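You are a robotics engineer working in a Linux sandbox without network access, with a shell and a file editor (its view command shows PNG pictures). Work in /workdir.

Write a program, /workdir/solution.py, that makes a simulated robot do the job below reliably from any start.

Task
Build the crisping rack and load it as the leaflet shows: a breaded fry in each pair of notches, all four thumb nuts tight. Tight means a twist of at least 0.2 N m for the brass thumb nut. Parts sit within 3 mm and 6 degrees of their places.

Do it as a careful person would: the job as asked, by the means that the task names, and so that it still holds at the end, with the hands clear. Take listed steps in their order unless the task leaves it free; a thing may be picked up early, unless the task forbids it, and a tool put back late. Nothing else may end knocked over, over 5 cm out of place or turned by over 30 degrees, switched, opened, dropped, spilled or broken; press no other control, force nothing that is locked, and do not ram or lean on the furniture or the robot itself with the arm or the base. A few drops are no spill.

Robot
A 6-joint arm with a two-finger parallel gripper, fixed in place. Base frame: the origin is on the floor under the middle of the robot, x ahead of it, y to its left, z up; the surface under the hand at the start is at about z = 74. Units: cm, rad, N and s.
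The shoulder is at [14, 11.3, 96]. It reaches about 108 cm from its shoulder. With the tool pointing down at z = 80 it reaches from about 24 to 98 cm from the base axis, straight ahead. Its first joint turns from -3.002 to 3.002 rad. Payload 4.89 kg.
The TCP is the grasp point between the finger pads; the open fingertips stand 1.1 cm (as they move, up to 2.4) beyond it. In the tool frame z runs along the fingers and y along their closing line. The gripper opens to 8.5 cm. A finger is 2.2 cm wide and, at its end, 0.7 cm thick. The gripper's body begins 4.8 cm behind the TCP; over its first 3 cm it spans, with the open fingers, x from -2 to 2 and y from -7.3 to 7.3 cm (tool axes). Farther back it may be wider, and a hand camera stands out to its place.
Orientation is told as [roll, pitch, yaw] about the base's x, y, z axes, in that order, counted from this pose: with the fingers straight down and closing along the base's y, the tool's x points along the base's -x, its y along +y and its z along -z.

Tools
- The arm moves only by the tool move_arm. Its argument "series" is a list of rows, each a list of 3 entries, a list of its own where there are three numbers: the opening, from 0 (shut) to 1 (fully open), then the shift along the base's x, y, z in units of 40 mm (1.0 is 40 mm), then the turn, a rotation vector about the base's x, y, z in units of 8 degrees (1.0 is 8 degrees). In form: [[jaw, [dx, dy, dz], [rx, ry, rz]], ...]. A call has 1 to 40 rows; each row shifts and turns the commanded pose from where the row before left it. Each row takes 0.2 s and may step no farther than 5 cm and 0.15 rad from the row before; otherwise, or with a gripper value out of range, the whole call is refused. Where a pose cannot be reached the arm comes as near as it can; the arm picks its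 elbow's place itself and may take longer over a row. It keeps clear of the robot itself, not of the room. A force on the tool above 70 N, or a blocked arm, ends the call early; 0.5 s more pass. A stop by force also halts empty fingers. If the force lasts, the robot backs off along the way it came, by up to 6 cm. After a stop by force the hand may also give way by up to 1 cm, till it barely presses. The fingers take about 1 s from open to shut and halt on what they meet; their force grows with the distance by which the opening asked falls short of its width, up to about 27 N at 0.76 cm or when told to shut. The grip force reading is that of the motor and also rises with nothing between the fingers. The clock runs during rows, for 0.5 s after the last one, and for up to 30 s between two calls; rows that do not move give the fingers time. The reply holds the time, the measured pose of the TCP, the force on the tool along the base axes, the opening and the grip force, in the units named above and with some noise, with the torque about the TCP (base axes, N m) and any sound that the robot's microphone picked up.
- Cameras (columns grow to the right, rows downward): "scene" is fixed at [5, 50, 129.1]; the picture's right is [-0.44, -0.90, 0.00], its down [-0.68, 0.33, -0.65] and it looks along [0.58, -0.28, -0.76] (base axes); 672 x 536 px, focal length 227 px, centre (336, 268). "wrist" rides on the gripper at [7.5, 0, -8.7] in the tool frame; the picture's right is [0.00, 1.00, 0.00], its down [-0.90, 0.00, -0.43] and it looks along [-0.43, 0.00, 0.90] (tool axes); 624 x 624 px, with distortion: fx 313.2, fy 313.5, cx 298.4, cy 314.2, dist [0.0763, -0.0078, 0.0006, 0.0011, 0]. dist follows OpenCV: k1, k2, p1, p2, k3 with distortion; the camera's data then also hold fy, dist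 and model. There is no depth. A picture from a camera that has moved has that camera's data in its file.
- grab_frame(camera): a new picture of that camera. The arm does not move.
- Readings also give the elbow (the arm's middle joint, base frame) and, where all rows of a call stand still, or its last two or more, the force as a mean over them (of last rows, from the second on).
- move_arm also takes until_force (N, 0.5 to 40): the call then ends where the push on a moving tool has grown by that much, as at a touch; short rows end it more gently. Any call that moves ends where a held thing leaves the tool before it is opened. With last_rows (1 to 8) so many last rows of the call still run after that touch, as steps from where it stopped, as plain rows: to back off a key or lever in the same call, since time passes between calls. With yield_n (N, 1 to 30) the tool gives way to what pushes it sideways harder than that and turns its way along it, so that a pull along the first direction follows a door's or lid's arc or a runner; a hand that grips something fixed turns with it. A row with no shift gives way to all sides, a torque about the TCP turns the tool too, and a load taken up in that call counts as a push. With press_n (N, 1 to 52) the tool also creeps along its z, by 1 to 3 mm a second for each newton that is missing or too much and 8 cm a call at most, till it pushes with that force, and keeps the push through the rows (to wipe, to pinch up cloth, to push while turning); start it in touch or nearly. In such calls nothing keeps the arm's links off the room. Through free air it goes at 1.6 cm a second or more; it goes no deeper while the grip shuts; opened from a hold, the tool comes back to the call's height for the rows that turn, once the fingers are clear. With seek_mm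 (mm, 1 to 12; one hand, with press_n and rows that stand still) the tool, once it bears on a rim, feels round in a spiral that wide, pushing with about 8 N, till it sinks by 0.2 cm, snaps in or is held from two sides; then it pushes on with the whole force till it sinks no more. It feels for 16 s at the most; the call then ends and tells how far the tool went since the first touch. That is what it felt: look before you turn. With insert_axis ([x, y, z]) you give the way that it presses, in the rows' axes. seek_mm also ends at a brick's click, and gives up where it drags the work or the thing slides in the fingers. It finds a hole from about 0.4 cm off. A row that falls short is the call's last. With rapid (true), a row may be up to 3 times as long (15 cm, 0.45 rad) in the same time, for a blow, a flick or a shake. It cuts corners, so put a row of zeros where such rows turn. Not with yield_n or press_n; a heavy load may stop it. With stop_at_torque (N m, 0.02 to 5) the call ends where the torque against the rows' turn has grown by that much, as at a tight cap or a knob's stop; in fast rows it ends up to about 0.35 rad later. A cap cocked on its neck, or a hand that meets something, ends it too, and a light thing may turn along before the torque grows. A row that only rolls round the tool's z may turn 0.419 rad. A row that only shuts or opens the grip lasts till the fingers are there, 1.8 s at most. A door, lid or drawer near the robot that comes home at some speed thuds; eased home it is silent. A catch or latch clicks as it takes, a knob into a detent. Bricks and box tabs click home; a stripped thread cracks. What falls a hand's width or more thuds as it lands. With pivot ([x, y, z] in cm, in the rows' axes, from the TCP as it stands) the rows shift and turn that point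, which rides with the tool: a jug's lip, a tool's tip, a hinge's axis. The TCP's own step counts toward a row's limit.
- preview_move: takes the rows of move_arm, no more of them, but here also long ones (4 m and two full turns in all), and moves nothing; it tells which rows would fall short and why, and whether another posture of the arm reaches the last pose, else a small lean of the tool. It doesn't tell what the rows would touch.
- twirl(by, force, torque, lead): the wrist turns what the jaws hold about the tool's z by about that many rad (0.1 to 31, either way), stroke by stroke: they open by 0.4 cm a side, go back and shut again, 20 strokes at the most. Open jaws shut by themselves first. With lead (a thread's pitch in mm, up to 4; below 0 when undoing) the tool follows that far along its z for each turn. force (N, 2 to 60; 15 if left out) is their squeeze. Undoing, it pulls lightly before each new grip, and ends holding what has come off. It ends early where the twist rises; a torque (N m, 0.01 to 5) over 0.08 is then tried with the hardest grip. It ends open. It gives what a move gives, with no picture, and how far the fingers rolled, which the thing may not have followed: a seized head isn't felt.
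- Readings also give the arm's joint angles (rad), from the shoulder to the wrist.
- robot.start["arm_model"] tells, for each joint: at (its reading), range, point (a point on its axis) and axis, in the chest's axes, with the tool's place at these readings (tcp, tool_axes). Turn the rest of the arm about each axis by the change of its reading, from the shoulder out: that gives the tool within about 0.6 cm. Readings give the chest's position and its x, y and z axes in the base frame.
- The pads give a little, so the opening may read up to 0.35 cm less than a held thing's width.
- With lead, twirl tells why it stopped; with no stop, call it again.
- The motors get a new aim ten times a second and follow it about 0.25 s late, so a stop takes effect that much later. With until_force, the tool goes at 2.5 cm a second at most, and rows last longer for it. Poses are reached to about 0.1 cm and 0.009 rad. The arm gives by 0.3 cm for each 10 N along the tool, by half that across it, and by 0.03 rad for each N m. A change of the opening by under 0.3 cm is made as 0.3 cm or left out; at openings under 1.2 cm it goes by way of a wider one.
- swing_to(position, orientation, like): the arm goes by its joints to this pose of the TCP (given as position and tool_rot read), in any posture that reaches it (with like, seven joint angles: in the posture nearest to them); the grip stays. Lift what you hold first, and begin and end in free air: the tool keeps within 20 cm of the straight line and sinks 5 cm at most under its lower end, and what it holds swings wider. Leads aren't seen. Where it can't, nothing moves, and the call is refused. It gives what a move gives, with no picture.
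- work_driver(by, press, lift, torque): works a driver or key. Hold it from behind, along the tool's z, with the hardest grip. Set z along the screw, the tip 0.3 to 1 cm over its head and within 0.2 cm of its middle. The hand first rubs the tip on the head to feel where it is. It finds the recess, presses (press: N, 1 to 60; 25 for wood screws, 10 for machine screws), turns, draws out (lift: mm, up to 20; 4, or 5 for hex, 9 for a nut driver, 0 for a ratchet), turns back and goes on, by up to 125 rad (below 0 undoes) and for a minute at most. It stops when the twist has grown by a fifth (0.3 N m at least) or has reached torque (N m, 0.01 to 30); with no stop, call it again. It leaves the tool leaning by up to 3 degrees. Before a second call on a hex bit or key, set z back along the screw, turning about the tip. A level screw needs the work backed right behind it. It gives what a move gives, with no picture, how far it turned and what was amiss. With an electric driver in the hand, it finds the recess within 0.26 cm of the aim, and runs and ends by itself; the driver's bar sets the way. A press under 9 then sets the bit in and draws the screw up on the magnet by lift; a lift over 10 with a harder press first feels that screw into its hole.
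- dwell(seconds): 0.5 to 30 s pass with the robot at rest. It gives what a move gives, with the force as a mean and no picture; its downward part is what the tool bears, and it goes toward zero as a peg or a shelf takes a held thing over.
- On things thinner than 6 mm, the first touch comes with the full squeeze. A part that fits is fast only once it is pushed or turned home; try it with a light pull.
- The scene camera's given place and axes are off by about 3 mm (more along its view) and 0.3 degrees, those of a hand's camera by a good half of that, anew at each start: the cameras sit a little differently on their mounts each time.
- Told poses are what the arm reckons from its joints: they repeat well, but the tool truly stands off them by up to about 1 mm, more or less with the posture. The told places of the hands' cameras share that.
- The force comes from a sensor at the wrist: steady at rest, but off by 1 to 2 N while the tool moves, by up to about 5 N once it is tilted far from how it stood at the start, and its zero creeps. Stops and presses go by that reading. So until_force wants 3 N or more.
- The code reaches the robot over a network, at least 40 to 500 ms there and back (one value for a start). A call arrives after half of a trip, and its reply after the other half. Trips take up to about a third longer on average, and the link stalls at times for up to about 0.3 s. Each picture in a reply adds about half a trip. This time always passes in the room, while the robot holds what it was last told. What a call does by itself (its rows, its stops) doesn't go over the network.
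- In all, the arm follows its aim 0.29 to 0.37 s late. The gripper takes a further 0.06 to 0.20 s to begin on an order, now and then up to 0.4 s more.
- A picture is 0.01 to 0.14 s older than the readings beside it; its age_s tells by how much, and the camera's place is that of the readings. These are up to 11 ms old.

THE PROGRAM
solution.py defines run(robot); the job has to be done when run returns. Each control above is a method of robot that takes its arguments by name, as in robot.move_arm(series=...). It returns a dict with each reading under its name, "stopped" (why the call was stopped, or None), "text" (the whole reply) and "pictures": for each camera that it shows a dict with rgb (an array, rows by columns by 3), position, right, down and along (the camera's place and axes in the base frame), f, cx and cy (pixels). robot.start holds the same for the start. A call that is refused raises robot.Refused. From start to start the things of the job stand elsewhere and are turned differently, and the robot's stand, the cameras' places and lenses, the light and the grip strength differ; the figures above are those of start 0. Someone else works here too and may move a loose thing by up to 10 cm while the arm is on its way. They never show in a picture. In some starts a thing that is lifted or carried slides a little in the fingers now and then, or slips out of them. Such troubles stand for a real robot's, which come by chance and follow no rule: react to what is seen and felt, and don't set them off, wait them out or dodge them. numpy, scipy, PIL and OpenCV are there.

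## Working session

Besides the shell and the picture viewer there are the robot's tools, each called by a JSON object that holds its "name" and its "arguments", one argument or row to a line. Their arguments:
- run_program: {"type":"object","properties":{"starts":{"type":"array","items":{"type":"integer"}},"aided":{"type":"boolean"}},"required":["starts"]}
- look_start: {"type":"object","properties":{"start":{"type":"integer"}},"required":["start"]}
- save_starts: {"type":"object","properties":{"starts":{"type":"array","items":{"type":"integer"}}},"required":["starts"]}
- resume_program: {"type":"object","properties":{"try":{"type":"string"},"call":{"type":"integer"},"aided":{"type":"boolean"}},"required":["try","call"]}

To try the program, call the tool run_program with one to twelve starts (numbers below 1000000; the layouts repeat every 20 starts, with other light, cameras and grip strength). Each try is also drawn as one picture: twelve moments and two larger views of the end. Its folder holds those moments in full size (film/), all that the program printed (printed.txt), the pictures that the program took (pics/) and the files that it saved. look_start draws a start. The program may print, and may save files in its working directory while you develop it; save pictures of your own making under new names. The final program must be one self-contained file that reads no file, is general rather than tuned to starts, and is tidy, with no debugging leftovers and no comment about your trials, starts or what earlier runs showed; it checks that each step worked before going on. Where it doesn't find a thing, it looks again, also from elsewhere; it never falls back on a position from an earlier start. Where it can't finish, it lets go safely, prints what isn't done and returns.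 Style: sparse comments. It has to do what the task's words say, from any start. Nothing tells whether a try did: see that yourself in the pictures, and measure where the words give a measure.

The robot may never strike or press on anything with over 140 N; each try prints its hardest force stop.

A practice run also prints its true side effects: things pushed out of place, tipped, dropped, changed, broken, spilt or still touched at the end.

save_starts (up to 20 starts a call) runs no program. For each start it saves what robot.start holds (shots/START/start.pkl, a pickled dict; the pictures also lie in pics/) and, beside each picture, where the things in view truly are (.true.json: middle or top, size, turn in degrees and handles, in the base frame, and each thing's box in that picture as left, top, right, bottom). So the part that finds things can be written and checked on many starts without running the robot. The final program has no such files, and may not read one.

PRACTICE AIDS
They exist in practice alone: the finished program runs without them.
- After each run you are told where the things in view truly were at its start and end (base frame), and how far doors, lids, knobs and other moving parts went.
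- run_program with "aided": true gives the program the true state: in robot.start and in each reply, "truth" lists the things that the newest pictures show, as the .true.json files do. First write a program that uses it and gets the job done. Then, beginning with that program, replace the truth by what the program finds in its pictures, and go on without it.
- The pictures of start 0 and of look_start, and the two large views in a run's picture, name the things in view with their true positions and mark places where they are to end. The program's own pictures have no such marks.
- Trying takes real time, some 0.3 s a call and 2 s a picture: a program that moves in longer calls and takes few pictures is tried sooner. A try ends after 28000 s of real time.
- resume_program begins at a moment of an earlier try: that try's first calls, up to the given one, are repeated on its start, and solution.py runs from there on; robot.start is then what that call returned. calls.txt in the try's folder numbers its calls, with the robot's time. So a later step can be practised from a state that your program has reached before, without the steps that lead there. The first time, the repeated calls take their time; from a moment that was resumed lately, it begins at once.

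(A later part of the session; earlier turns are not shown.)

{"name": "run_program", "arguments": {
  "starts": [7,8,11,13,18,19,4,12],
  "aided": true
}}

```text
start 7: the program ran to its end; ended at 42 s after 19 calls; force stops 0; side effects: none; picture: runs/008_start7/film.png
truly, at the start (base frame, cm): drip pan middle [73.0, 32.3, 79.6], turned -45.0 degrees; notched rail middle [36.9, 39.4, 74.9], turned -39.0 degrees; rack spacer middle [62.0, 71.6, 76.0], turned -45.0 degrees; notched rail middle [44.3, 45.3, 74.9], turned -45.0 degrees; rack spacer middle [55.8, 55.4, 76.0], turned -125.0 degrees; notched rail middle [47.3, 50.0, 74.9], turned -42.0 degrees; rack spacer middle [71.9, 51.0, 76.0], turned -90.0 degrees; notched rail middle [50.8, 53.5, 74.9], turned -44.0 degrees; rack spacer middle [78.4, 44.0, 76.0], turned -35.0 degrees; breaded fry middle [87.0, 9.2, 75.3], turned -51.0 degrees; breaded fry middle [90.2, 5.1, 75.3], turned -55.0 degrees; breaded fry middle [93.3, 0.9, 75.3], turned -52.0 degrees; breaded fry middle [96.5, -3.2, 75.3], turned -56.0 degrees; breaded fry middle [97.7, 17.3, 75.3], turned -54.0 degrees; breaded fry middle [100.8, 13.2, 75.3], turned -50.0 degrees; breaded fry middle [104.0, 9.0, 75.3], turned -55.0 degrees
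truly, at the end (base frame, cm): drip pan middle [73.0, 32.3, 79.6], turned -45.0 degrees; notched rail middle [36.9, 39.4, 74.9], turned -39.0 degrees; rack spacer middle [62.0, 71.6, 76.0], turned -45.0 degrees; notched rail middle [44.3, 45.3, 74.9], turned -45.0 degrees; rack spacer middle [55.8, 55.4, 76.0], turned -125.0 degrees; notched rail middle [47.3, 50.0, 74.9], turned -42.0 degrees; rack spacer middle [71.9, 51.0, 76.0], turned -90.0 degrees; notched rail middle [50.8, 53.5, 74.9], turned -44.0 degrees; rack spacer middle [78.4, 44.0, 76.0], turned -35.0 degrees; breaded fry middle [87.0, 9.2, 75.3], turned -51.0 degrees; breaded fry middle [90.2, 5.1, 75.3], turned -55.0 degrees; breaded fry middle [93.3, 0.9, 75.3], turned -52.0 degrees; breaded fry middle [96.5, -3.2, 75.3], turned -56.0 degrees; breaded fry middle [97.7, 17.3, 75.3], turned -54.0 degrees; breaded fry middle [100.8, 13.2, 75.3], turned -50.0 degrees; breaded fry middle [104.0, 9.0, 75.3], turned -55.0 degrees
[ 6.01  0.   96.  ] 13.401513 81.69743910570857 9.992018999999997 24.203063000000004
(0, np.float64(74.37035767024386), 108, 0) True 7.4 [ 0.02 -0.01 -0.07] 0.001 [0.267, 0.6, 0.0, 0.942, 1.541, 1.569, -0.183] 0.181 None
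(0, np.float64(74.37035767024386), 101, 90) True 10.6 [ 0.04 -0.03  0.  ] -0.006 [0.267, 0.613, 0.0, 1.101, 1.71, 1.571, -1.747] 1.752 None
(0, np.float64(74.37035767024386), 104, 150) True 3.0 [ 0.02 -0.01  0.07] 0.001 [0.267, 0.6, 0.0, 1.044, 1.646, 1.569, -2.801] 2.799 None
(0, np.float64(74.37035767024386), 101, -110) True 10.6 [ 0.   -0.08  0.17] 0.005 [0.267, 0.613, 0.0, 1.096, 1.703, 1.569, 1.731] -1.739 None
(-22, np.float64(84.37035767024386), 108, 0) True 1.2 [-0.06 -0.05  0.03] 0.003 [-0.101, 0.846, 0.0, 0.517, 1.365, 1.567, -0.169] 0.165 None
(-22, np.float64(64.37035767024386), 108, 0) True 16.0 [ 0.01 -0.01  0.05] 0.001 [-0.143, 0.335, 0.0, 1.335, 1.67, 1.576, -0.209] 0.21 None
(25, np.float64(62.37035767024386), 108, 0) True 17.7 [ 0.09 -0.04  0.09] 0.001 [0.668, 0.286, 0.0, 1.4, 1.688, 1.574, -0.218] 0.217 None
(25, np.float64(84.37035767024386), 108, 0) True 1.2 [ 0.04 -0.04  0.04] 0.003 [0.721, 0.852, 0.0, 0.508, 1.36, 1.574, -0.169] 0.165 None
(0, np.float64(74.37035767024386), 92, 0) True 13.9 [ 0.06 -0.09  0.04] 0.002 [0.269, 0.667, 0.0, 1.246, 1.911, 1.576, -0.182] 0.181 None

start 8: the program ran to its end; ended at 37 s after 19 calls; force stops 0; side effects: none; picture: runs/008_start8/film.png
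truly, at the start (base frame, cm): drip pan middle [78.9, 27.1, 79.6], turned -45.0 degrees; notched rail middle [41.9, 36.1, 74.9], turned -41.0 degrees; rack spacer middle [64.5, 22.1, 76.0], turned -125.0 degrees; notched rail middle [46.0, 43.4, 74.9], turned -41.0 degrees; rack spacer middle [37.9, 32.8, 76.0], turned -166.0 degrees; notched rail middle [50.5, 47.3, 74.9], turned -47.0 degrees; rack spacer middle [49.5, 62.2, 76.0], turned 155.0 degrees; notched rail middle [58.7, 48.2, 74.9], turned -53.0 degrees; rack spacer middle [62.7, 65.0, 76.0], turned 98.0 degrees; breaded fry middle [85.3, -1.5, 75.3], turned -34.0 degrees; breaded fry middle [89.5, -4.6, 75.3], turned -38.0 degrees; breaded fry middle [93.7, -7.6, 75.3], turned -35.0 degrees; breaded fry middle [97.9, -10.7, 75.3], turned -39.0 degrees; breaded fry middle [93.1, 9.3, 75.3], turned -37.0 degrees; breaded fry middle [97.3, 6.3, 75.3], turned -33.0 degrees; breaded fry middle [101.5, 3.2, 75.3], turned -38.0 degrees
truly, at the end (base frame, cm): drip pan middle [78.9, 27.1, 79.6], turned -45.0 degrees; notched rail middle [41.9, 36.1, 74.9], turned -41.0 degrees; rack spacer middle [64.5, 22.1, 76.0], turned -125.0 degrees; notched rail middle [46.0, 43.4, 74.9], turned -41.0 degrees; rack spacer middle [37.9, 32.8, 76.0], turned -166.0 degrees; notched rail middle [50.5, 47.3, 74.9], turned -47.0 degrees; rack spacer middle [49.5, 62.2, 76.0], turned 155.0 degrees; notched rail middle [58.7, 48.2, 74.9], turned -53.0 degrees; rack spacer middle [62.7, 65.0, 76.0], turned 98.0 degrees; breaded fry middle [85.3, -1.5, 75.3], turned -34.0 degrees; breaded fry middle [89.5, -4.6, 75.3], turned -38.0 degrees; breaded fry middle [93.7, -7.6, 75.3], turned -35.0 degrees; breaded fry middle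 [97.9, -10.7, 75.3], turned -39.0 degrees; breaded fry middle [93.1, 9.3, 75.3], turned -37.0 degrees; breaded fry middle [97.3, 6.3, 75.3], turned -33.0 degrees; breaded fry middle [101.5, 3.2, 75.3], turned -38.0 degrees
[ 6.0e+00 -1.0e-02  9.6e+01] 13.399220999999999 81.69215203897112 10.004331999999998 24.203592
(0, np.float64(77.77764524591883), 108, 0) True 4.4 [-0.03  0.01 -0.03] 0.002 [0.183, 0.707, 0.0, 0.766, 1.471, 1.571, -0.176] 0.173 None
(0, np.float64(77.77764524591883), 101, 90) True 7.5 [-0.06 -0.02 -0.07] 0.0 [0.182, 0.702, 0.0, 0.955, 1.658, 1.566, -1.747] 1.744 None
(0, np.float64(77.77764524591883), 104, 150) True 3.2 [-0.06  0.04 -0.03] -0.0 [0.185, 0.7, 0.0, 0.88, 1.58, 1.574, -2.791] 2.791 None
(0, np.float64(77.77764524591883), 101, -110) True 7.5 [-0.05  0.04  0.09] 0.004 [0.183, 0.703, 0.0, 0.946, 1.649, 1.569, 1.744] -1.747 None
(-22, np.float64(87.77764524591883), 108, 0) True 0.8 [-0.07 -0.05  0.1 ] 0.002 [-0.195, 0.869, 0.0, 0.473, 1.34, 1.566, -0.169] 0.165 None
(-22, np.float64(67.77764524591883), 108, 0) True 13.1 [-0.05 -0.07  0.13] 0.002 [-0.229, 0.417, 0.0, 1.216, 1.637, 1.571, -0.202] 0.199 None
(25, np.float64(65.77764524591883), 108, 0) True 14.9 [ 0.   -0.01  0.17] 0.002 [0.588, 0.37, 0.0, 1.283, 1.649, 1.576, -0.204] 0.205 None
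(25, np.float64(87.77764524591883), 108, 0) True 0.8 [ 0.01 -0.05  0.11] 0.001 [0.628, 0.874, 0.0, 0.463, 1.333, 1.576, -0.164] 0.165 None
(0, np.float64(77.77764524591883), 92, 0) True 10.6 [ 0.07 -0.08  0.1 ] 0.002 [0.182, 0.75, 0.0, 1.1, 1.85, 1.569, -0.176] 0.173 None

start 11: the program ran to its end; ended at 33 s after 19 calls; force stops 0; side effects: none; picture: runs/008_start11/film.png
truly, at the start (base frame, cm): drip pan middle [51.7, 17.7, 79.6], turned -138.0 degrees; notched rail middle [19.3, 30.7, 74.9], turned -44.0 degrees; rack spacer middle [32.6, 61.6, 76.0], turned 53.0 degrees; notched rail middle [20.3, 38.5, 74.9], turned -43.0 degrees; rack spacer middle [52.1, 42.1, 76.0], turned -62.0 degrees; notched rail middle [28.6, 39.9, 74.9], turned -48.0 degrees; rack spacer middle [59.8, 42.1, 76.0], turned 142.0 degrees; notched rail middle [34.8, 45.0, 74.9], turned -58.0 degrees; rack spacer middle [53.6, 55.8, 76.0], turned -57.0 degrees; breaded fry middle [56.1, -1.0, 75.3], turned -46.0 degrees; breaded fry middle [59.6, -4.8, 75.3], turned -50.0 degrees; breaded fry middle [63.1, -8.7, 75.3], turned -47.0 degrees; breaded fry middle [66.6, -12.6, 75.3], turned -51.0 degrees; breaded fry middle [66.1, 8.0, 75.3], turned -49.0 degrees; breaded fry middle [69.6, 4.1, 75.3], turned -45.0 degrees; breaded fry middle [73.1, 0.3, 75.3], turned -50.0 degrees
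truly, at the end (base frame, cm): drip pan middle [51.7, 17.7, 79.6], turned -138.0 degrees; notched rail middle [19.3, 30.7, 74.9], turned -44.0 degrees; rack spacer middle [32.6, 61.6, 76.0], turned 53.0 degrees; notched rail middle [20.3, 38.5, 74.9], turned -43.0 degrees; rack spacer middle [52.1, 42.1, 76.0], turned -62.0 degrees; notched rail middle [28.6, 39.9, 74.9], turned -48.0 degrees; rack spacer middle [59.8, 42.1, 76.0], turned 142.0 degrees; notched rail middle [34.8, 45.0, 74.9], turned -58.0 degrees; rack spacer middle [53.6, 55.8, 76.0], turned -57.0 degrees; breaded fry middle [56.1, -1.0, 75.3], turned -46.0 degrees; breaded fry middle [59.6, -4.8, 75.3], turned -50.0 degrees; breaded fry middle [63.1, -8.7, 75.3], turned -47.0 degrees; breaded fry middle [66.6, -12.6, 75.3], turned -51.0 degrees; breaded fry middle [66.1, 8.0, 75.3], turned -49.0 degrees; breaded fry middle [69.6, 4.1, 75.3], turned -45.0 degrees; breaded fry middle [73.1, 0.3, 75.3], turned -50.0 degrees
[6.0e+00 1.0e-02 9.6e+01] 13.398006 81.69849171699298 9.993824000000004 24.201463999999994
(0, np.float64(49.00434776629519), 108, 0) True 24.0 [ 0.04 -0.01  0.  ] -0.001 [0.093, -0.037, 0.0, 1.77, 1.735, 1.571, -0.278] 0.277 None
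(0, np.float64(49.00434776629519), 101, 90) True 22.0 [-0.02  0.   -0.03] 0.002 [0.094, 0.009, 0.0, 1.909, 1.915, 1.573, -1.848] 1.848 None
(0, np.float64(49.00434776629519), 104, 150) True 1.1 [ 0.03  0.   -0.05] -0.001 [0.093, -0.014, 0.0, 1.852, 1.834, 1.569, -2.894] 2.895 None
(0, np.float64(49.00434776629519), 101, -110) True 24.0 [-0.03  0.01  0.07] 0.001 [0.093, 0.005, 0.0, 1.909, 1.915, 1.569, 1.642] -1.643 None
(-22, np.float64(59.00434776629519), 108, 0) True 20.5 [ 0.02 -0.02  0.14] -0.004 [-0.243, 0.204, 0.0, 1.501, 1.705, 1.573, -0.225] 0.229 None
(-22, np.float64(39.00434776629519), 108, 0) True 14.0 [ 0.01 -0.04  0.09] -0.004 [-0.365, -0.295, 0.0, 1.977, 1.684, 1.573, -0.346] 0.351 None
(25, np.float64(37.00434776629519), 108, 0) True 12.0 [-0.01  0.09  0.13] 0.002 [0.438, -0.347, 0.0, 2.011, 1.665, 1.573, -0.37] 0.37 None
(25, np.float64(59.00434776629519), 108, 0) True 20.5 [0.03 0.02 0.09] 0.002 [0.578, 0.206, 0.0, 1.501, 1.707, 1.573, -0.23] 0.229 None
(0, np.float64(49.00434776629519), 92, 0) True 24.0 [ 0.02 -0.06  0.06] 0.001 [0.094, 0.112, 0.0, 2.054, 2.166, 1.576, -0.276] 0.277 None

start 13: the program ran to its end; ended at 35 s after 19 calls; force stops 0; side effects: none; picture: runs/008_start13/film.png
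truly, at the start (base frame, cm): drip pan middle [70.2, 20.3, 79.6], turned -45.0 degrees; notched rail middle [36.5, 29.4, 74.9], turned -39.0 degrees; notched rail middle [39.4, 34.0, 74.9], turned -44.0 degrees; rack spacer middle [28.1, 30.8, 76.0], turned 135.0 degrees; notched rail middle [45.0, 35.7, 74.9], turned -46.0 degrees; rack spacer middle [77.6, 35.9, 76.0], turned 93.0 degrees; notched rail middle [51.4, 45.4, 74.9], turned -70.0 degrees; rack spacer middle [83.5, 26.5, 76.0], turned 104.0 degrees; breaded fry middle [76.6, -3.5, 75.3], turned -47.0 degrees; breaded fry middle [80.0, -7.4, 75.3], turned -51.0 degrees; breaded fry middle [83.4, -11.4, 75.3], turned -48.0 degrees; breaded fry middle [86.8, -15.3, 75.3], turned -52.0 degrees; breaded fry middle [86.7, 5.3, 75.3], turned -50.0 degrees; breaded fry middle [90.1, 1.3, 75.3], turned -46.0 degrees; breaded fry middle [93.6, -2.6, 75.3], turned -51.0 degrees; breaded fry middle [97.0, -6.5, 75.3], turned -48.0 degrees
truly, at the end (base frame, cm): drip pan middle [70.2, 20.3, 79.6], turned -45.0 degrees; notched rail middle [36.5, 29.4, 74.9], turned -39.0 degrees; notched rail middle [39.4, 34.0, 74.9], turned -44.0 degrees; rack spacer middle [28.1, 30.8, 76.0], turned 135.0 degrees; notched rail middle [45.0, 35.7, 74.9], turned -46.0 degrees; rack spacer middle [77.6, 35.9, 76.0], turned 93.0 degrees; notched rail middle [51.4, 45.4, 74.9], turned -70.0 degrees; rack spacer middle [83.5, 26.5, 76.0], turned 104.0 degrees; breaded fry middle [76.6, -3.5, 75.3], turned -47.0 degrees; breaded fry middle [80.0, -7.4, 75.3], turned -51.0 degrees; breaded fry middle [83.4, -11.4, 75.3], turned -48.0 degrees; breaded fry middle [86.8, -15.3, 75.3], turned -52.0 degrees; breaded fry middle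 [86.7, 5.3, 75.3], turned -50.0 degrees; breaded fry middle [90.1, 1.3, 75.3], turned -46.0 degrees; breaded fry middle [93.6, -2.6, 75.3], turned -51.0 degrees; breaded fry middle [97.0, -6.5, 75.3], turned -48.0 degrees
[ 5.99  0.   96.  ] 13.402273 81.69997537071384 10.000364000000001 24.20627
(0, np.float64(67.34251331811133), 108, 0) True 13.5 [-0.02  0.02  0.03] -0.002 [0.106, 0.408, 0.0, 1.234, 1.642, 1.574, -0.197] 0.2 None
(0, np.float64(67.34251331811133), 101, 90) True 17.0 [ 0.    0.04 -0.06] -0.003 [0.106, 0.438, 0.0, 1.372, 1.805, 1.573, -1.766] 1.771 None
(0, np.float64(67.34251331811133), 104, 150) True 2.6 [-0.02  0.03 -0.05] 0.001 [0.105, 0.421, 0.0, 1.323, 1.744, 1.569, -2.819] 2.818 None
(0, np.float64(67.34251331811133), 101, -110) True 17.0 [-0.02  0.03  0.11] 0.003 [0.106, 0.436, 0.0, 1.37, 1.803, 1.573, 1.717] -1.72 None
(-22, np.float64(77.34251331811133), 108, 0) True 4.8 [-0.07 -0.06  0.14] 0.003 [-0.253, 0.695, 0.0, 0.782, 1.471, 1.569, -0.178] 0.174 None
(-22, np.float64(57.34251331811133), 108, 0) True 21.9 [-0.03 -0.03  0.13] 0.003 [-0.312, 0.162, 0.0, 1.553, 1.719, 1.574, -0.237] 0.236 None
(25, np.float64(55.34251331811133), 108, 0) True 23.5 [-0.05  0.01  0.16] 0.001 [0.497, 0.115, 0.0, 1.604, 1.719, 1.567, -0.246] 0.245 None
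(25, np.float64(77.34251331811133), 108, 0) True 4.8 [ 0.03 -0.07  0.12] -0.001 [0.567, 0.693, 0.0, 0.785, 1.477, 1.567, -0.176] 0.174 None
(0, np.float64(67.34251331811133), 92, 0) True 20.7 [0.01 0.03 0.12] 0.001 [0.108, 0.508, 0.0, 1.506, 2.012, 1.574, -0.201] 0.2 None

start 18: the program ran to its end; ended at 36 s after 19 calls; force stops 0; side effects: none; picture: runs/008_start18/film.png
truly, at the start (base frame, cm): drip pan middle [59.4, 24.0, 79.6], turned -45.0 degrees; notched rail middle [21.4, 30.9, 74.9], turned -39.0 degrees; rack spacer middle [43.6, 40.3, 76.0], turned 24.0 degrees; notched rail middle [27.8, 38.1, 74.9], turned -53.0 degrees; rack spacer middle [35.5, 17.0, 76.0], turned 55.0 degrees; notched rail middle [35.2, 41.7, 74.9], turned -48.0 degrees; rack spacer middle [67.0, 36.7, 76.0], turned -162.0 degrees; notched rail middle [50.4, 51.3, 74.9], turned 136.0 degrees; rack spacer middle [42.1, 45.0, 76.0], turned 131.0 degrees; breaded fry middle [73.1, -2.1, 75.3], turned -35.0 degrees; breaded fry middle [77.3, -5.2, 75.3], turned -39.0 degrees; breaded fry middle [81.5, -8.3, 75.3], turned -36.0 degrees; breaded fry middle [85.6, -11.4, 75.3], turned -40.0 degrees; breaded fry middle [81.1, 8.6, 75.3], turned -38.0 degrees; breaded fry middle [85.3, 5.5, 75.3], turned -34.0 degrees; breaded fry middle [89.5, 2.4, 75.3], turned -39.0 degrees
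truly, at the end (base frame, cm): drip pan middle [59.4, 24.0, 79.6], turned -45.0 degrees; notched rail middle [21.4, 30.9, 74.9], turned -39.0 degrees; rack spacer middle [43.6, 40.3, 76.0], turned 24.0 degrees; notched rail middle [27.8, 38.1, 74.9], turned -53.0 degrees; rack spacer middle [35.5, 17.0, 76.0], turned 55.0 degrees; notched rail middle [35.2, 41.7, 74.9], turned -48.0 degrees; rack spacer middle [67.0, 36.7, 76.0], turned -162.0 degrees; notched rail middle [50.4, 51.3, 74.9], turned 136.0 degrees; rack spacer middle [42.1, 45.0, 76.0], turned 131.0 degrees; breaded fry middle [73.1, -2.1, 75.3], turned -35.0 degrees; breaded fry middle [77.3, -5.2, 75.3], turned -39.0 degrees; breaded fry middle [81.5, -8.3, 75.3], turned -36.0 degrees; breaded fry middle [85.6, -11.4, 75.3], turned -40.0 degrees; breaded fry middle [81.1, 8.6, 75.3], turned -38.0 degrees; breaded fry middle [85.3, 5.5, 75.3], turned -34.0 degrees; breaded fry middle [89.5, 2.4, 75.3], turned -39.0 degrees
[ 6.0e+00 -1.0e-02  9.6e+01] 13.397672 81.70028073425738 9.999762999999998 24.206111999999997
(0, np.float64(58.5494671196929), 108, 0) True 20.9 [-0.01  0.03  0.  ] 0.001 [0.194, 0.195, 0.0, 1.515, 1.709, 1.576, -0.23] 0.231 None
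(0, np.float64(58.5494671196929), 101, 90) True 23.0 [ 0.    0.03 -0.04] 0.004 [0.192, 0.232, 0.0, 1.653, 1.883, 1.571, -1.805] 1.802 None
(0, np.float64(58.5494671196929), 104, 150) True 2.0 [ 0.01  0.04 -0.09] 0.001 [0.192, 0.213, 0.0, 1.602, 1.815, 1.573, -2.85] 2.849 None
(0, np.float64(58.5494671196929), 101, -110) True 24.9 [0.02 0.01 0.12] -0.002 [0.192, 0.232, 0.0, 1.651, 1.881, 1.574, 1.693] -1.689 None
(-22, np.float64(68.5494671196929), 108, 0) True 12.5 [-0.03 -0.03  0.1 ] -0.001 [-0.159, 0.438, 0.0, 1.189, 1.627, 1.569, -0.199] 0.197 None
(-22, np.float64(48.5494671196929), 108, 0) True 23.5 [0.02 0.05 0.1 ] -0.001 [-0.241, -0.049, 0.0, 1.777, 1.73, 1.569, -0.279] 0.28 None
(25, np.float64(46.5494671196929), 108, 0) True 21.5 [-0.04 -0.05  0.12] 0.0 [0.565, -0.099, 0.0, 1.824, 1.724, 1.571, -0.293] 0.292 None
(25, np.float64(68.5494671196929), 108, 0) True 12.5 [-0.01 -0.05  0.12] 0.0 [0.661, 0.438, 0.0, 1.189, 1.625, 1.571, -0.197] 0.197 None
(0, np.float64(58.5494671196929), 92, 0) True 29.0 [-0.01 -0.03  0.07] 0.003 [0.19, 0.318, 0.0, 1.791, 2.11, 1.569, -0.236] 0.231 None

start 19: the program ran to its end; ended at 33 s after 19 calls; force stops 0; side effects: none; picture: runs/008_start19/film.png
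truly, at the start (base frame, cm): drip pan middle [58.1, -23.6, 79.6], turned -87.0 degrees; notched rail middle [41.9, 3.0, 74.9], turned -88.0 degrees; rack spacer middle [77.4, 18.3, 76.0], turned 41.0 degrees; notched rail middle [47.0, 5.5, 74.9], turned -91.0 degrees; rack spacer middle [66.2, -4.6, 76.0], turned -162.0 degrees; notched rail middle [51.8, 8.3, 74.9], turned 87.0 degrees; rack spacer middle [81.7, 4.9, 76.0], turned 34.0 degrees; notched rail middle [61.7, 7.1, 74.9], turned -89.0 degrees; rack spacer middle [37.0, 8.6, 76.0], turned -75.0 degrees; breaded fry middle [52.6, -50.8, 75.3], turned -93.0 degrees; breaded fry middle [52.1, -56.0, 75.3], turned -97.0 degrees; breaded fry middle [51.6, -61.1, 75.3], turned -94.0 degrees; breaded fry middle [51.2, -66.3, 75.3], turned -98.0 degrees; breaded fry middle [65.9, -52.0, 75.3], turned -96.0 degrees; breaded fry middle [65.5, -57.2, 75.3], turned -92.0 degrees; breaded fry middle [65.0, -62.3, 75.3], turned -97.0 degrees
truly, at the end (base frame, cm): drip pan middle [58.1, -23.6, 79.6], turned -87.0 degrees; notched rail middle [41.9, 3.0, 74.9], turned -88.0 degrees; rack spacer middle [77.4, 18.3, 76.0], turned 41.0 degrees; notched rail middle [47.0, 5.5, 74.9], turned -91.0 degrees; rack spacer middle [66.2, -4.6, 76.0], turned -162.0 degrees; notched rail middle [51.8, 8.3, 74.9], turned 87.0 degrees; rack spacer middle [81.7, 4.9, 76.0], turned 34.0 degrees; notched rail middle [61.7, 7.1, 74.9], turned -89.0 degrees; rack spacer middle [37.0, 8.6, 76.0], turned -75.0 degrees; breaded fry middle [52.6, -50.8, 75.3], turned -93.0 degrees; breaded fry middle [52.1, -56.0, 75.3], turned -97.0 degrees; breaded fry middle [51.6, -61.1, 75.3], turned -94.0 degrees; breaded fry middle [51.2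, -66.3, 75.3], turned -98.0 degrees; breaded fry middle [65.9, -52.0, 75.3], turned -96.0 degrees; breaded fry middle [65.5, -57.2, 75.3], turned -92.0 degrees; breaded fry middle [65.0, -62.3, 75.3], turned -97.0 degrees
[6.010e+00 2.000e-02 9.599e+01] 13.403213999999997 81.70763498485496 10.001424 24.201558999999996
(0, np.float64(57.19503912053912), 108, 0) True 22.0 [-0.01 -0.03 -0.01] -0.0 [-0.661, 0.164, 0.0, 1.553, 1.714, 1.573, -0.236] 0.237 None
(0, np.float64(57.19503912053912), 101, 90) True 22.9 [ 0.   -0.01 -0.1 ] 0.002 [-0.663, 0.201, 0.0, 1.695, 1.894, 1.569, -1.81] 1.807 None
(0, np.float64(57.19503912053912), 104, 150) True 1.9 [-0.02  0.03 -0.06] -0.0 [-0.661, 0.182, 0.0, 1.637, 1.817, 1.573, -2.852] 2.855 None
(0, np.float64(57.19503912053912), 101, -110) True 25.3 [-0.01 -0.02  0.07] -0.002 [-0.663, 0.197, 0.0, 1.695, 1.895, 1.569, 1.684] -1.683 None
(-22, np.float64(67.19503912053912), 108, 0) True 13.7 [-0.06 -0.04  0.12] 0.004 [-1.012, 0.407, 0.0, 1.234, 1.637, 1.569, -0.206] 0.201 None
(-22, np.float64(47.19503912053912), 108, 0) True 22.2 [-0.08 -0.08  0.17] 0.004 [-1.1, -0.082, 0.0, 1.805, 1.721, 1.569, -0.293] 0.288 None
(25, np.float64(45.19503912053912), 108, 0) True 20.2 [-0.07 -0.02  0.13] 0.001 [-0.288, -0.134, 0.0, 1.854, 1.721, 1.576, -0.3] 0.301 None
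(25, np.float64(67.19503912053912), 108, 0) True 13.7 [-0.02  0.03  0.09] -0.001 [-0.188, 0.405, 0.0, 1.237, 1.642, 1.576, -0.199] 0.201 None
(0, np.float64(57.19503912053912), 92, 0) True 30.3 [-0.02 -0.02  0.09] -0.003 [-0.665, 0.29, 0.0, 1.831, 2.119, 1.567, -0.236] 0.237 None

start 4: the program ran to its end; ended at 42 s after 19 calls; force stops 0; side effects: none; picture: runs/008_start4/film.png
truly, at the start (base frame, cm): drip pan middle [47.8, 27.6, 79.6], turned -41.0 degrees; notched rail middle [16.2, 41.8, 74.9], turned -48.0 degrees; rack spacer middle [8.9, 40.0, 76.0], turned -132.0 degrees; notched rail middle [31.1, 64.9, 74.9], turned 84.0 degrees; rack spacer middle [34.7, 51.3, 76.0], turned -30.0 degrees; notched rail middle [21.8, 45.7, 74.9], turned -53.0 degrees; rack spacer middle [13.2, 37.8, 76.0], turned -76.0 degrees; notched rail middle [25.9, 51.3, 74.9], turned -46.0 degrees; rack spacer middle [27.7, 29.6, 76.0], turned 171.0 degrees; breaded fry middle [58.1, -2.6, 75.3], turned -38.0 degrees; breaded fry middle [62.1, -5.9, 75.3], turned -42.0 degrees; breaded fry middle [66.1, -9.2, 75.3], turned -39.0 degrees; breaded fry middle [70.1, -12.5, 75.3], turned -43.0 degrees; breaded fry middle [66.6, 7.8, 75.3], turned -41.0 degrees; breaded fry middle [70.6, 4.4, 75.3], turned -37.0 degrees; breaded fry middle [74.6, 1.1, 75.3], turned -42.0 degrees
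truly, at the end (base frame, cm): drip pan middle [47.8, 27.6, 79.6], turned -41.0 degrees; notched rail middle [16.2, 41.8, 74.9], turned -48.0 degrees; rack spacer middle [8.9, 40.0, 76.0], turned -132.0 degrees; notched rail middle [31.1, 64.9, 74.9], turned 84.0 degrees; rack spacer middle [34.7, 51.3, 76.0], turned -30.0 degrees; notched rail middle [21.8, 45.7, 74.9], turned -53.0 degrees; rack spacer middle [13.2, 37.8, 76.0], turned -76.0 degrees; notched rail middle [25.9, 51.3, 74.9], turned -46.0 degrees; rack spacer middle [27.7, 29.6, 76.0], turned 171.0 degrees; breaded fry middle [58.1, -2.6, 75.3], turned -38.0 degrees; breaded fry middle [62.1, -5.9, 75.3], turned -42.0 degrees; breaded fry middle [66.1, -9.2, 75.3], turned -39.0 degrees; breaded fry middle [70.1, -12.5, 75.3], turned -43.0 degrees; breaded fry middle [66.6, 7.8, 75.3], turned -41.0 degrees; breaded fry middle [70.6, 4.4, 75.3], turned -37.0 degrees; breaded fry middle [74.6, 1.1, 75.3], turned -42.0 degrees
[ 5.99  0.   96.  ] 13.398826000000001 81.70468091589194 10.002795999999998 24.200214999999996
(0, np.float64(50.09826444099635), 108, 0) True 25.1 [ 0.04  0.   -0.02] 0.002 [0.311, -0.009, 0.0, 1.74, 1.728, 1.567, -0.274] 0.271 None
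(0, np.float64(50.09826444099635), 101, 90) True 22.2 [ 0.   -0.01 -0.04] -0.002 [0.312, 0.033, 0.0, 1.883, 1.916, 1.569, -1.841] 1.842 None
(0, np.float64(50.09826444099635), 104, 150) True 1.2 [ 0.01  0.02 -0.04] -0.002 [0.312, 0.01, 0.0, 1.827, 1.838, 1.569, -2.887] 2.889 None
(0, np.float64(50.09826444099635), 101, -110) True 25.1 [ 0.   -0.02  0.05] 0.004 [0.312, 0.035, 0.0, 1.878, 1.908, 1.571, 1.644] -1.649 None
(-22, np.float64(60.09826444099635), 108, 0) True 19.6 [ 0.03 -0.04  0.09] -0.002 [-0.026, 0.232, 0.0, 1.468, 1.698, 1.569, -0.223] 0.225 None
(-22, np.float64(40.09826444099635), 108, 0) True 15.1 [ 0.06 -0.02  0.14] -0.002 [-0.143, -0.264, 0.0, 1.953, 1.689, 1.569, -0.339] 0.341 None
(25, np.float64(38.09826444099635), 108, 0) True 13.1 [ 0.04 -0.02  0.15] 0.001 [0.661, -0.319, 0.0, 1.993, 1.676, 1.574, -0.358] 0.359 None
(25, np.float64(60.09826444099635), 108, 0) True 19.6 [-0.  -0.   0.1] -0.001 [0.796, 0.23, 0.0, 1.471, 1.703, 1.574, -0.223] 0.225 None
(0, np.float64(50.09826444099635), 92, 0) True 25.1 [-0.02  0.    0.07] 0.003 [0.312, 0.134, 0.0, 2.028, 2.164, 1.573, -0.274] 0.271 None

start 12: the program ran to its end; ended at 38 s after 19 calls; force stops 0; side effects: none; picture: runs/008_start12/film.png
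truly, at the start (base frame, cm): drip pan middle [52.3, 24.0, 79.6], turned -45.0 degrees; notched rail middle [16.3, 39.2, 74.9], turned 5.0 degrees; rack spacer middle [40.9, 66.8, 76.0], turned 28.0 degrees; notched rail middle [43.7, 54.6, 74.9], turned 144.0 degrees; rack spacer middle [60.1, 35.3, 76.0], turned -125.0 degrees; notched rail middle [35.6, 21.7, 74.9], turned 135.0 degrees; rack spacer middle [38.7, 49.4, 76.0], turned -49.0 degrees; notched rail middle [32.8, 48.7, 74.9], turned -48.0 degrees; rack spacer middle [34.0, 54.0, 76.0], turned -149.0 degrees; breaded fry middle [65.5, 1.6, 75.3], turned -50.0 degrees; breaded fry middle [68.6, -2.5, 75.3], turned -54.0 degrees; breaded fry middle [71.8, -6.6, 75.3], turned -51.0 degrees; breaded fry middle [75.0, -10.7, 75.3], turned -55.0 degrees; breaded fry middle [76.1, 9.8, 75.3], turned -53.0 degrees; breaded fry middle [79.3, 5.7, 75.3], turned -49.0 degrees; breaded fry middle [82.4, 1.5, 75.3], turned -54.0 degrees
truly, at the end (base frame, cm): drip pan middle [52.3, 24.0, 79.6], turned -45.0 degrees; notched rail middle [16.3, 39.2, 74.9], turned 5.0 degrees; rack spacer middle [40.9, 66.8, 76.0], turned 28.0 degrees; notched rail middle [43.7, 54.6, 74.9], turned 144.0 degrees; rack spacer middle [60.1, 35.3, 76.0], turned -125.0 degrees; notched rail middle [35.6, 21.7, 74.9], turned 135.0 degrees; rack spacer middle [38.7, 49.4, 76.0], turned -49.0 degrees; notched rail middle [32.8, 48.7, 74.9], turned -48.0 degrees; rack spacer middle [34.0, 54.0, 76.0], turned -149.0 degrees; breaded fry middle [65.5, 1.6, 75.3], turned -50.0 degrees; breaded fry middle [68.6, -2.5, 75.3], turned -54.0 degrees; breaded fry middle [71.8, -6.6, 75.3], turned -51.0 degrees; breaded fry middle [75.0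, -10.7, 75.3], turned -55.0 degrees; breaded fry middle [76.1, 9.8, 75.3], turned -53.0 degrees; breaded fry middle [79.3, 5.7, 75.3], turned -49.0 degrees; breaded fry middle [82.4, 1.5, 75.3], turned -54.0 degrees
[ 5.99  0.   96.  ] 13.397984 81.70335143121977 9.997688 24.201918999999997
(0, np.float64(52.15952549630796), 108, 0) True 25.9 [-0.06  0.03  0.01] 0.002 [0.22, 0.038, 0.0, 1.693, 1.733, 1.571, -0.26] 0.26 None
(0, np.float64(52.15952549630796), 101, 90) True 22.4 [ 0.02 -0.01 -0.05] -0.003 [0.22, 0.086, 0.0, 1.827, 1.906, 1.573, -1.827] 1.831 None
(0, np.float64(52.15952549630796), 104, 150) True 1.4 [-0.03  0.01  0.  ] -0.003 [0.22, 0.059, 0.0, 1.775, 1.836, 1.571, -2.873] 2.878 None
(0, np.float64(52.15952549630796), 101, -110) True 25.8 [0.01 0.03 0.09] 0.004 [0.22, 0.082, 0.0, 1.827, 1.908, 1.571, 1.656] -1.66 None
(-22, np.float64(62.15952549630796), 108, 0) True 17.9 [-0.02 -0.04  0.13] -0.0 [-0.124, 0.278, 0.0, 1.408, 1.689, 1.573, -0.218] 0.217 None
(-22, np.float64(42.15952549630796), 108, 0) True 17.2 [0.04 0.01 0.1 ] -0.0 [-0.229, -0.208, 0.0, 1.913, 1.702, 1.571, -0.325] 0.323 None
(25, np.float64(40.15952549630796), 108, 0) True 15.2 [0.03 0.   0.15] -0.0 [0.574, -0.26, 0.0, 1.951, 1.684, 1.571, -0.34] 0.34 None
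(25, np.float64(62.15952549630796), 108, 0) True 17.9 [-0.04 -0.1   0.14] -0.001 [0.696, 0.278, 0.0, 1.408, 1.686, 1.573, -0.216] 0.217 None
(0, np.float64(52.15952549630796), 92, 0) True 27.2 [ 0.   -0.06  0.08] 0.004 [0.218, 0.182, 0.0, 1.969, 2.147, 1.574, -0.262] 0.26 None
```

```bash
cd /workdir; ls; ls dev runs; cat dev/p1_head.py dev/p3_arm.py dev/collect.py
```

```text
dev
pics
runs
shots
solution.py
start0
dev:
a.jpg
a.png
b.png
base.py
c.png
cam.py
collect.py
m_scene_0.jpg
m_scene_12.jpg
m_scene_18.jpg
m_scene_6.jpg
m_wrist_0.jpg
m_wrist_12.jpg
m_wrist_18.jpg
m_wrist_6.jpg
mo.py
mont.py
p1_head.py
p3_arm.py

runs:
002_start1
003_start0
004_start0
005_start0
006_start0
007_start0
008_start11
008_start12
008_start13
008_start18
008_start19
008_start4
008_start7
008_start8
"""Builds the crisping rack and loads it. Units: cm, rad, N. Poses are 4 x 4 matrices."""
import itertools

import cv2
import numpy as np
from scipy.spatial import cKDTree
from scipy.spatial.transform import Rotation

TABLE = 74.0
UP = np.array([0.0, 0.0, 1.0])
FINGERS_DOWN = np.diag([-1.0, 1.0, -1.0])
FULL_GAP = 8.5


class Trouble(Exception):
    pass


def pose(p=(0, 0, 0), yaw=0.0, pitch=0.0, roll=0.0):
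    T = np.eye(4)
    T[:3, :3] = Rotation.from_euler("xyz", [roll, pitch, yaw]).as_matrix()
    T[:3, 3] = p
    return T


def tool_pose(p, yaw, lean=0.0):
    """The hand camera looks towards yaw; a positive lean points the fingers that way too."""
    T = pose(p, yaw, -lean)
    T[:3, :3] = T[:3, :3] @ FINGERS_DOWN
    return T


def nudge(v):
    T = np.eye(4)
    T[:3, :3] = Rotation.from_rotvec(v[3:]).as_matrix()
    T[:3, 3] = v[:3]
    return T


def shifted(T, d):
    T = T.copy()
    T[:3, 3] += d
    return T


def at_height(T, z):
    return shifted(T, UP * (z - T[2, 3]))


def apply(T, points):
    return np.asarray(points, float) @ T[:3, :3].T + T[:3, 3]


def inv(T):
    return np.linalg.inv(T)


def unit(v):
    return v / np.maximum(np.linalg.norm(v, axis=-1, keepdims=True), 1e-9)


def heading(a):
    return np.array([np.cos(a), np.sin(a), 0.0])


def wrap(a, period=2 * np.pi):
    return (a + period / 2) % period - period / 2


def yaw_of(T):
    """The turn about the vertical, read from the y axis, which leaning leaves alone."""
    return np.arctan2(-T[0, 1], T[1, 1])


def apart(a, b):
    return float(np.hypot(a[0] - b[0], a[1] - b[1]))


def tip_reach(gap):
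    """How far the fingertips stand beyond the TCP."""
    return float(np.interp(gap, [2.5, 3.4, 5.1, 7.0, 8.5], [2.42, 2.36, 2.12, 1.65, 1.12]))


class Arm:
    """Turns poses into rows, and keeps track of the commanded pose."""

    def __init__(self, robot):
        self.robot = robot
        self.reply = robot.start
        model = robot.start["arm_model"]
        joints, axes = np.array(model["point"]), np.array(model["axis"])
        self.hub = joints[0] + robot.start["chest position"]
        self.side = abs((joints[5] - joints[0]) @ axes[1])
        flat = joints - np.outer(joints @ axes[1], axes[1])
        self.span = np.linalg.norm(flat[3] - flat[1]) + np.linalg.norm(flat[4] - flat[3])
        self.link = abs((joints[6] - joints[5]) @ axes[5])
        self.stem = abs((model["tcp"] - joints[5]) @ axes[6])
        self.opening = self.gap
        self.forget()

    @property
    def gap(self):
        return self.reply["finger_gap"]

    @property
    def measured(self):
        roll, pitch, yaw = self.reply["tool_rot"]
        T = pose(self.reply["position"], yaw, pitch, roll)
        T[:3, :3] = T[:3, :3] @ FINGERS_DOWN
        return T

    @property
    def dropped(self):
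        return "left the tool" in (self.reply["stopped"] or "")

    def forget(self):
        self.aim = self.measured
        self.agreed = 1

    def polar(self, p):
        d = np.asarray(p)[:2] - self.hub[:2]
        return np.hypot(*d), np.arctan2(d[1], d[0])

    def swing(self, T):
        """The first joint's angle at this pose, and the wrist's place."""
        wrist = T[:3, 3] - T[:3, 2] * self.stem
        r, azimuth = self.polar(wrist)
        return azimuth - np.arcsin(min(1.0, self.side / max(r, 1e-6))), wrist

    def roll(self, T):
        return wrap(yaw_of(T) - self.swing(T)[0])

    def slack(self, T):
        """How far inside its reach the arm is at this pose; below zero it is outside."""
        turn, wrist = self.swing(T)
        link = unit(np.cross(T[:3, 2], heading(turn + np.pi / 2)))
        d = wrist - self.link * link - self.hub
        stretch = np.hypot(d @ heading(turn), d[2])
        return min(self.span - 1.5 - stretch, self.polar(T[:3, 3])[0] - 25.0,
                   self.polar(wrist)[0] - 25.0, 20.0 * (2.95 - abs(self.roll(T))))

    def between(self, A, B, shares):
        """Poses on the straight way from A to B, turning the way that the last joint allows."""
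        turn = self.roll(B) - self.roll(A) + wrap(self.swing(B)[0] - self.swing(A)[0])
        a, b = (pose(yaw=-yaw_of(T))[:3, :3] @ T[:3, :3] for T in (A, B))
        tilt = Rotation.from_matrix(b @ a.T).as_rotvec()
        way = []
        for s in shares:
            T = pose(A[:3, 3] + s * (B[:3, 3] - A[:3, 3]), yaw_of(A) + s * turn)
            T[:3, :3] = T[:3, :3] @ Rotation.from_rotvec(s * tilt).as_matrix() @ a
            way.append(T)
        return way, abs(turn) + np.linalg.norm(tilt)

    def leg(self, A, B, step):
        turn = self.between(A, B, [])[1]
        rows = max(np.linalg.norm(B[:3, 3] - A[:3, 3]) / step, turn / 0.13)
        if rows <= 2 or step < 1:
            n = max(1, int(np.ceil(rows)))
            return self.between(A, B, np.arange(1, n + 1) / n)[0]
        pace = np.array([0.4] + [1.0] * int(np.ceil(rows - 0.8)) + [0.4])
        return self.between(A, B, np.cumsum(pace) / pace.sum())[0]

    def series(self, start, way):
        rows = []
        for A, B in zip([start] + way, way):
            turn = Rotation.from_matrix(B[:3, :3] @ A[:3, :3].T).as_rotvec()
            rows.append([min(1.0, self.opening / FULL_GAP), ((B[:3, 3] - A[:3, 3]) / 4).tolist(),
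                         (turn / np.radians(8)).tolist()])
        return rows

    def move(self, *goals, step=4.0, opening=None, rest=0, **options):
        """Goes through the goals; tells whether it got to the last."""
        if opening is not None:
            self.opening = opening
        way = []
        for goal in goals:
            way += self.leg(way[-1] if way else self.aim, goal, step)
        way += [way[-1] if way else self.aim] * rest
        for k in range(0, len(way), 40):
            part = way[k:k + 40]
            start = self.aim
            self.reply = self.robot.move_arm(series=self.series(start, part), **options)
            miss = self.measured[:3, 3] - part[-1][:3, 3]
            twist = Rotation.from_matrix(self.measured[:3, :3] @ part[-1][:3, :3].T).as_rotvec()
            stopped = self.reply["stopped"]
            if stopped and "on the row's line" in stopped and len(goals) == 1:
                line = unit(part[-1][:3, 3] - start[:3, 3])
                self.aim = shifted(part[-1], line * (miss @ line))
                return False
            if stopped or "short" in self.reply["text"] or np.linalg.norm(miss) > 0.8 or np.linalg.norm(twist) > 0.05:
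                self.forget()
                return False
            self.aim = part[-1]
            if not options and np.linalg.norm(miss) < 0.3 and goals:
                # Readings scatter about the commanded pose, so their running mean tells it.
                self.agreed = min(self.agreed + 1, 8)
                self.aim = shifted(self.aim, miss / self.agreed)
                self.aim[:3, :3] = Rotation.from_rotvec(twist / self.agreed).as_matrix() @ self.aim[:3, :3]
        return True

    def grip(self, opening):
        self.move(opening=opening, rest=3)
        return self.gap

def run(robot):
    import json
    arm=Arm(robot)
    print(arm.hub,arm.side,arm.span,arm.link,arm.stem)
    T=robot.start['truth']; json.dump(T,open('truth.json','w'))
    C=np.array([t for t in T if t['name']=='drip pan'][0]['centre'])*[1,1,0]
    r,a=arm.polar(C)
    def spot(da,rr,z,dy):
        while True:
            P=tool_pose(arm.hub*[1,1,0]+rr*heading(a+np.radians(da))+UP*z,a+np.radians(da+dy))
            if arm.slack(P)>0.5 or rr<40: return P
            rr-=1
    for s in [(0,r,108,0),(0,r,101,90),(0,r,104,150),(0,r,101,-110),(-22,r+10,108,0),(-22,r-10,108,0),(25,r-12,108,0),(25,r+10,108,0),(0,r,92,0)]:
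        P=spot(*s)
        if s[2]<100: arm.move(at_height(P,106))
        ok=arm.move(P,rest=1); robot.grab_frame(camera='wrist')
        print(s,ok,round(arm.slack(P),1),(arm.measured[:3,3]-P[:3,3]).round(2),round(wrap(yaw_of(arm.measured)-yaw_of(P)),3),arm.reply['joint angles'],round(arm.roll(P),3),arm.reply['stopped'])
```

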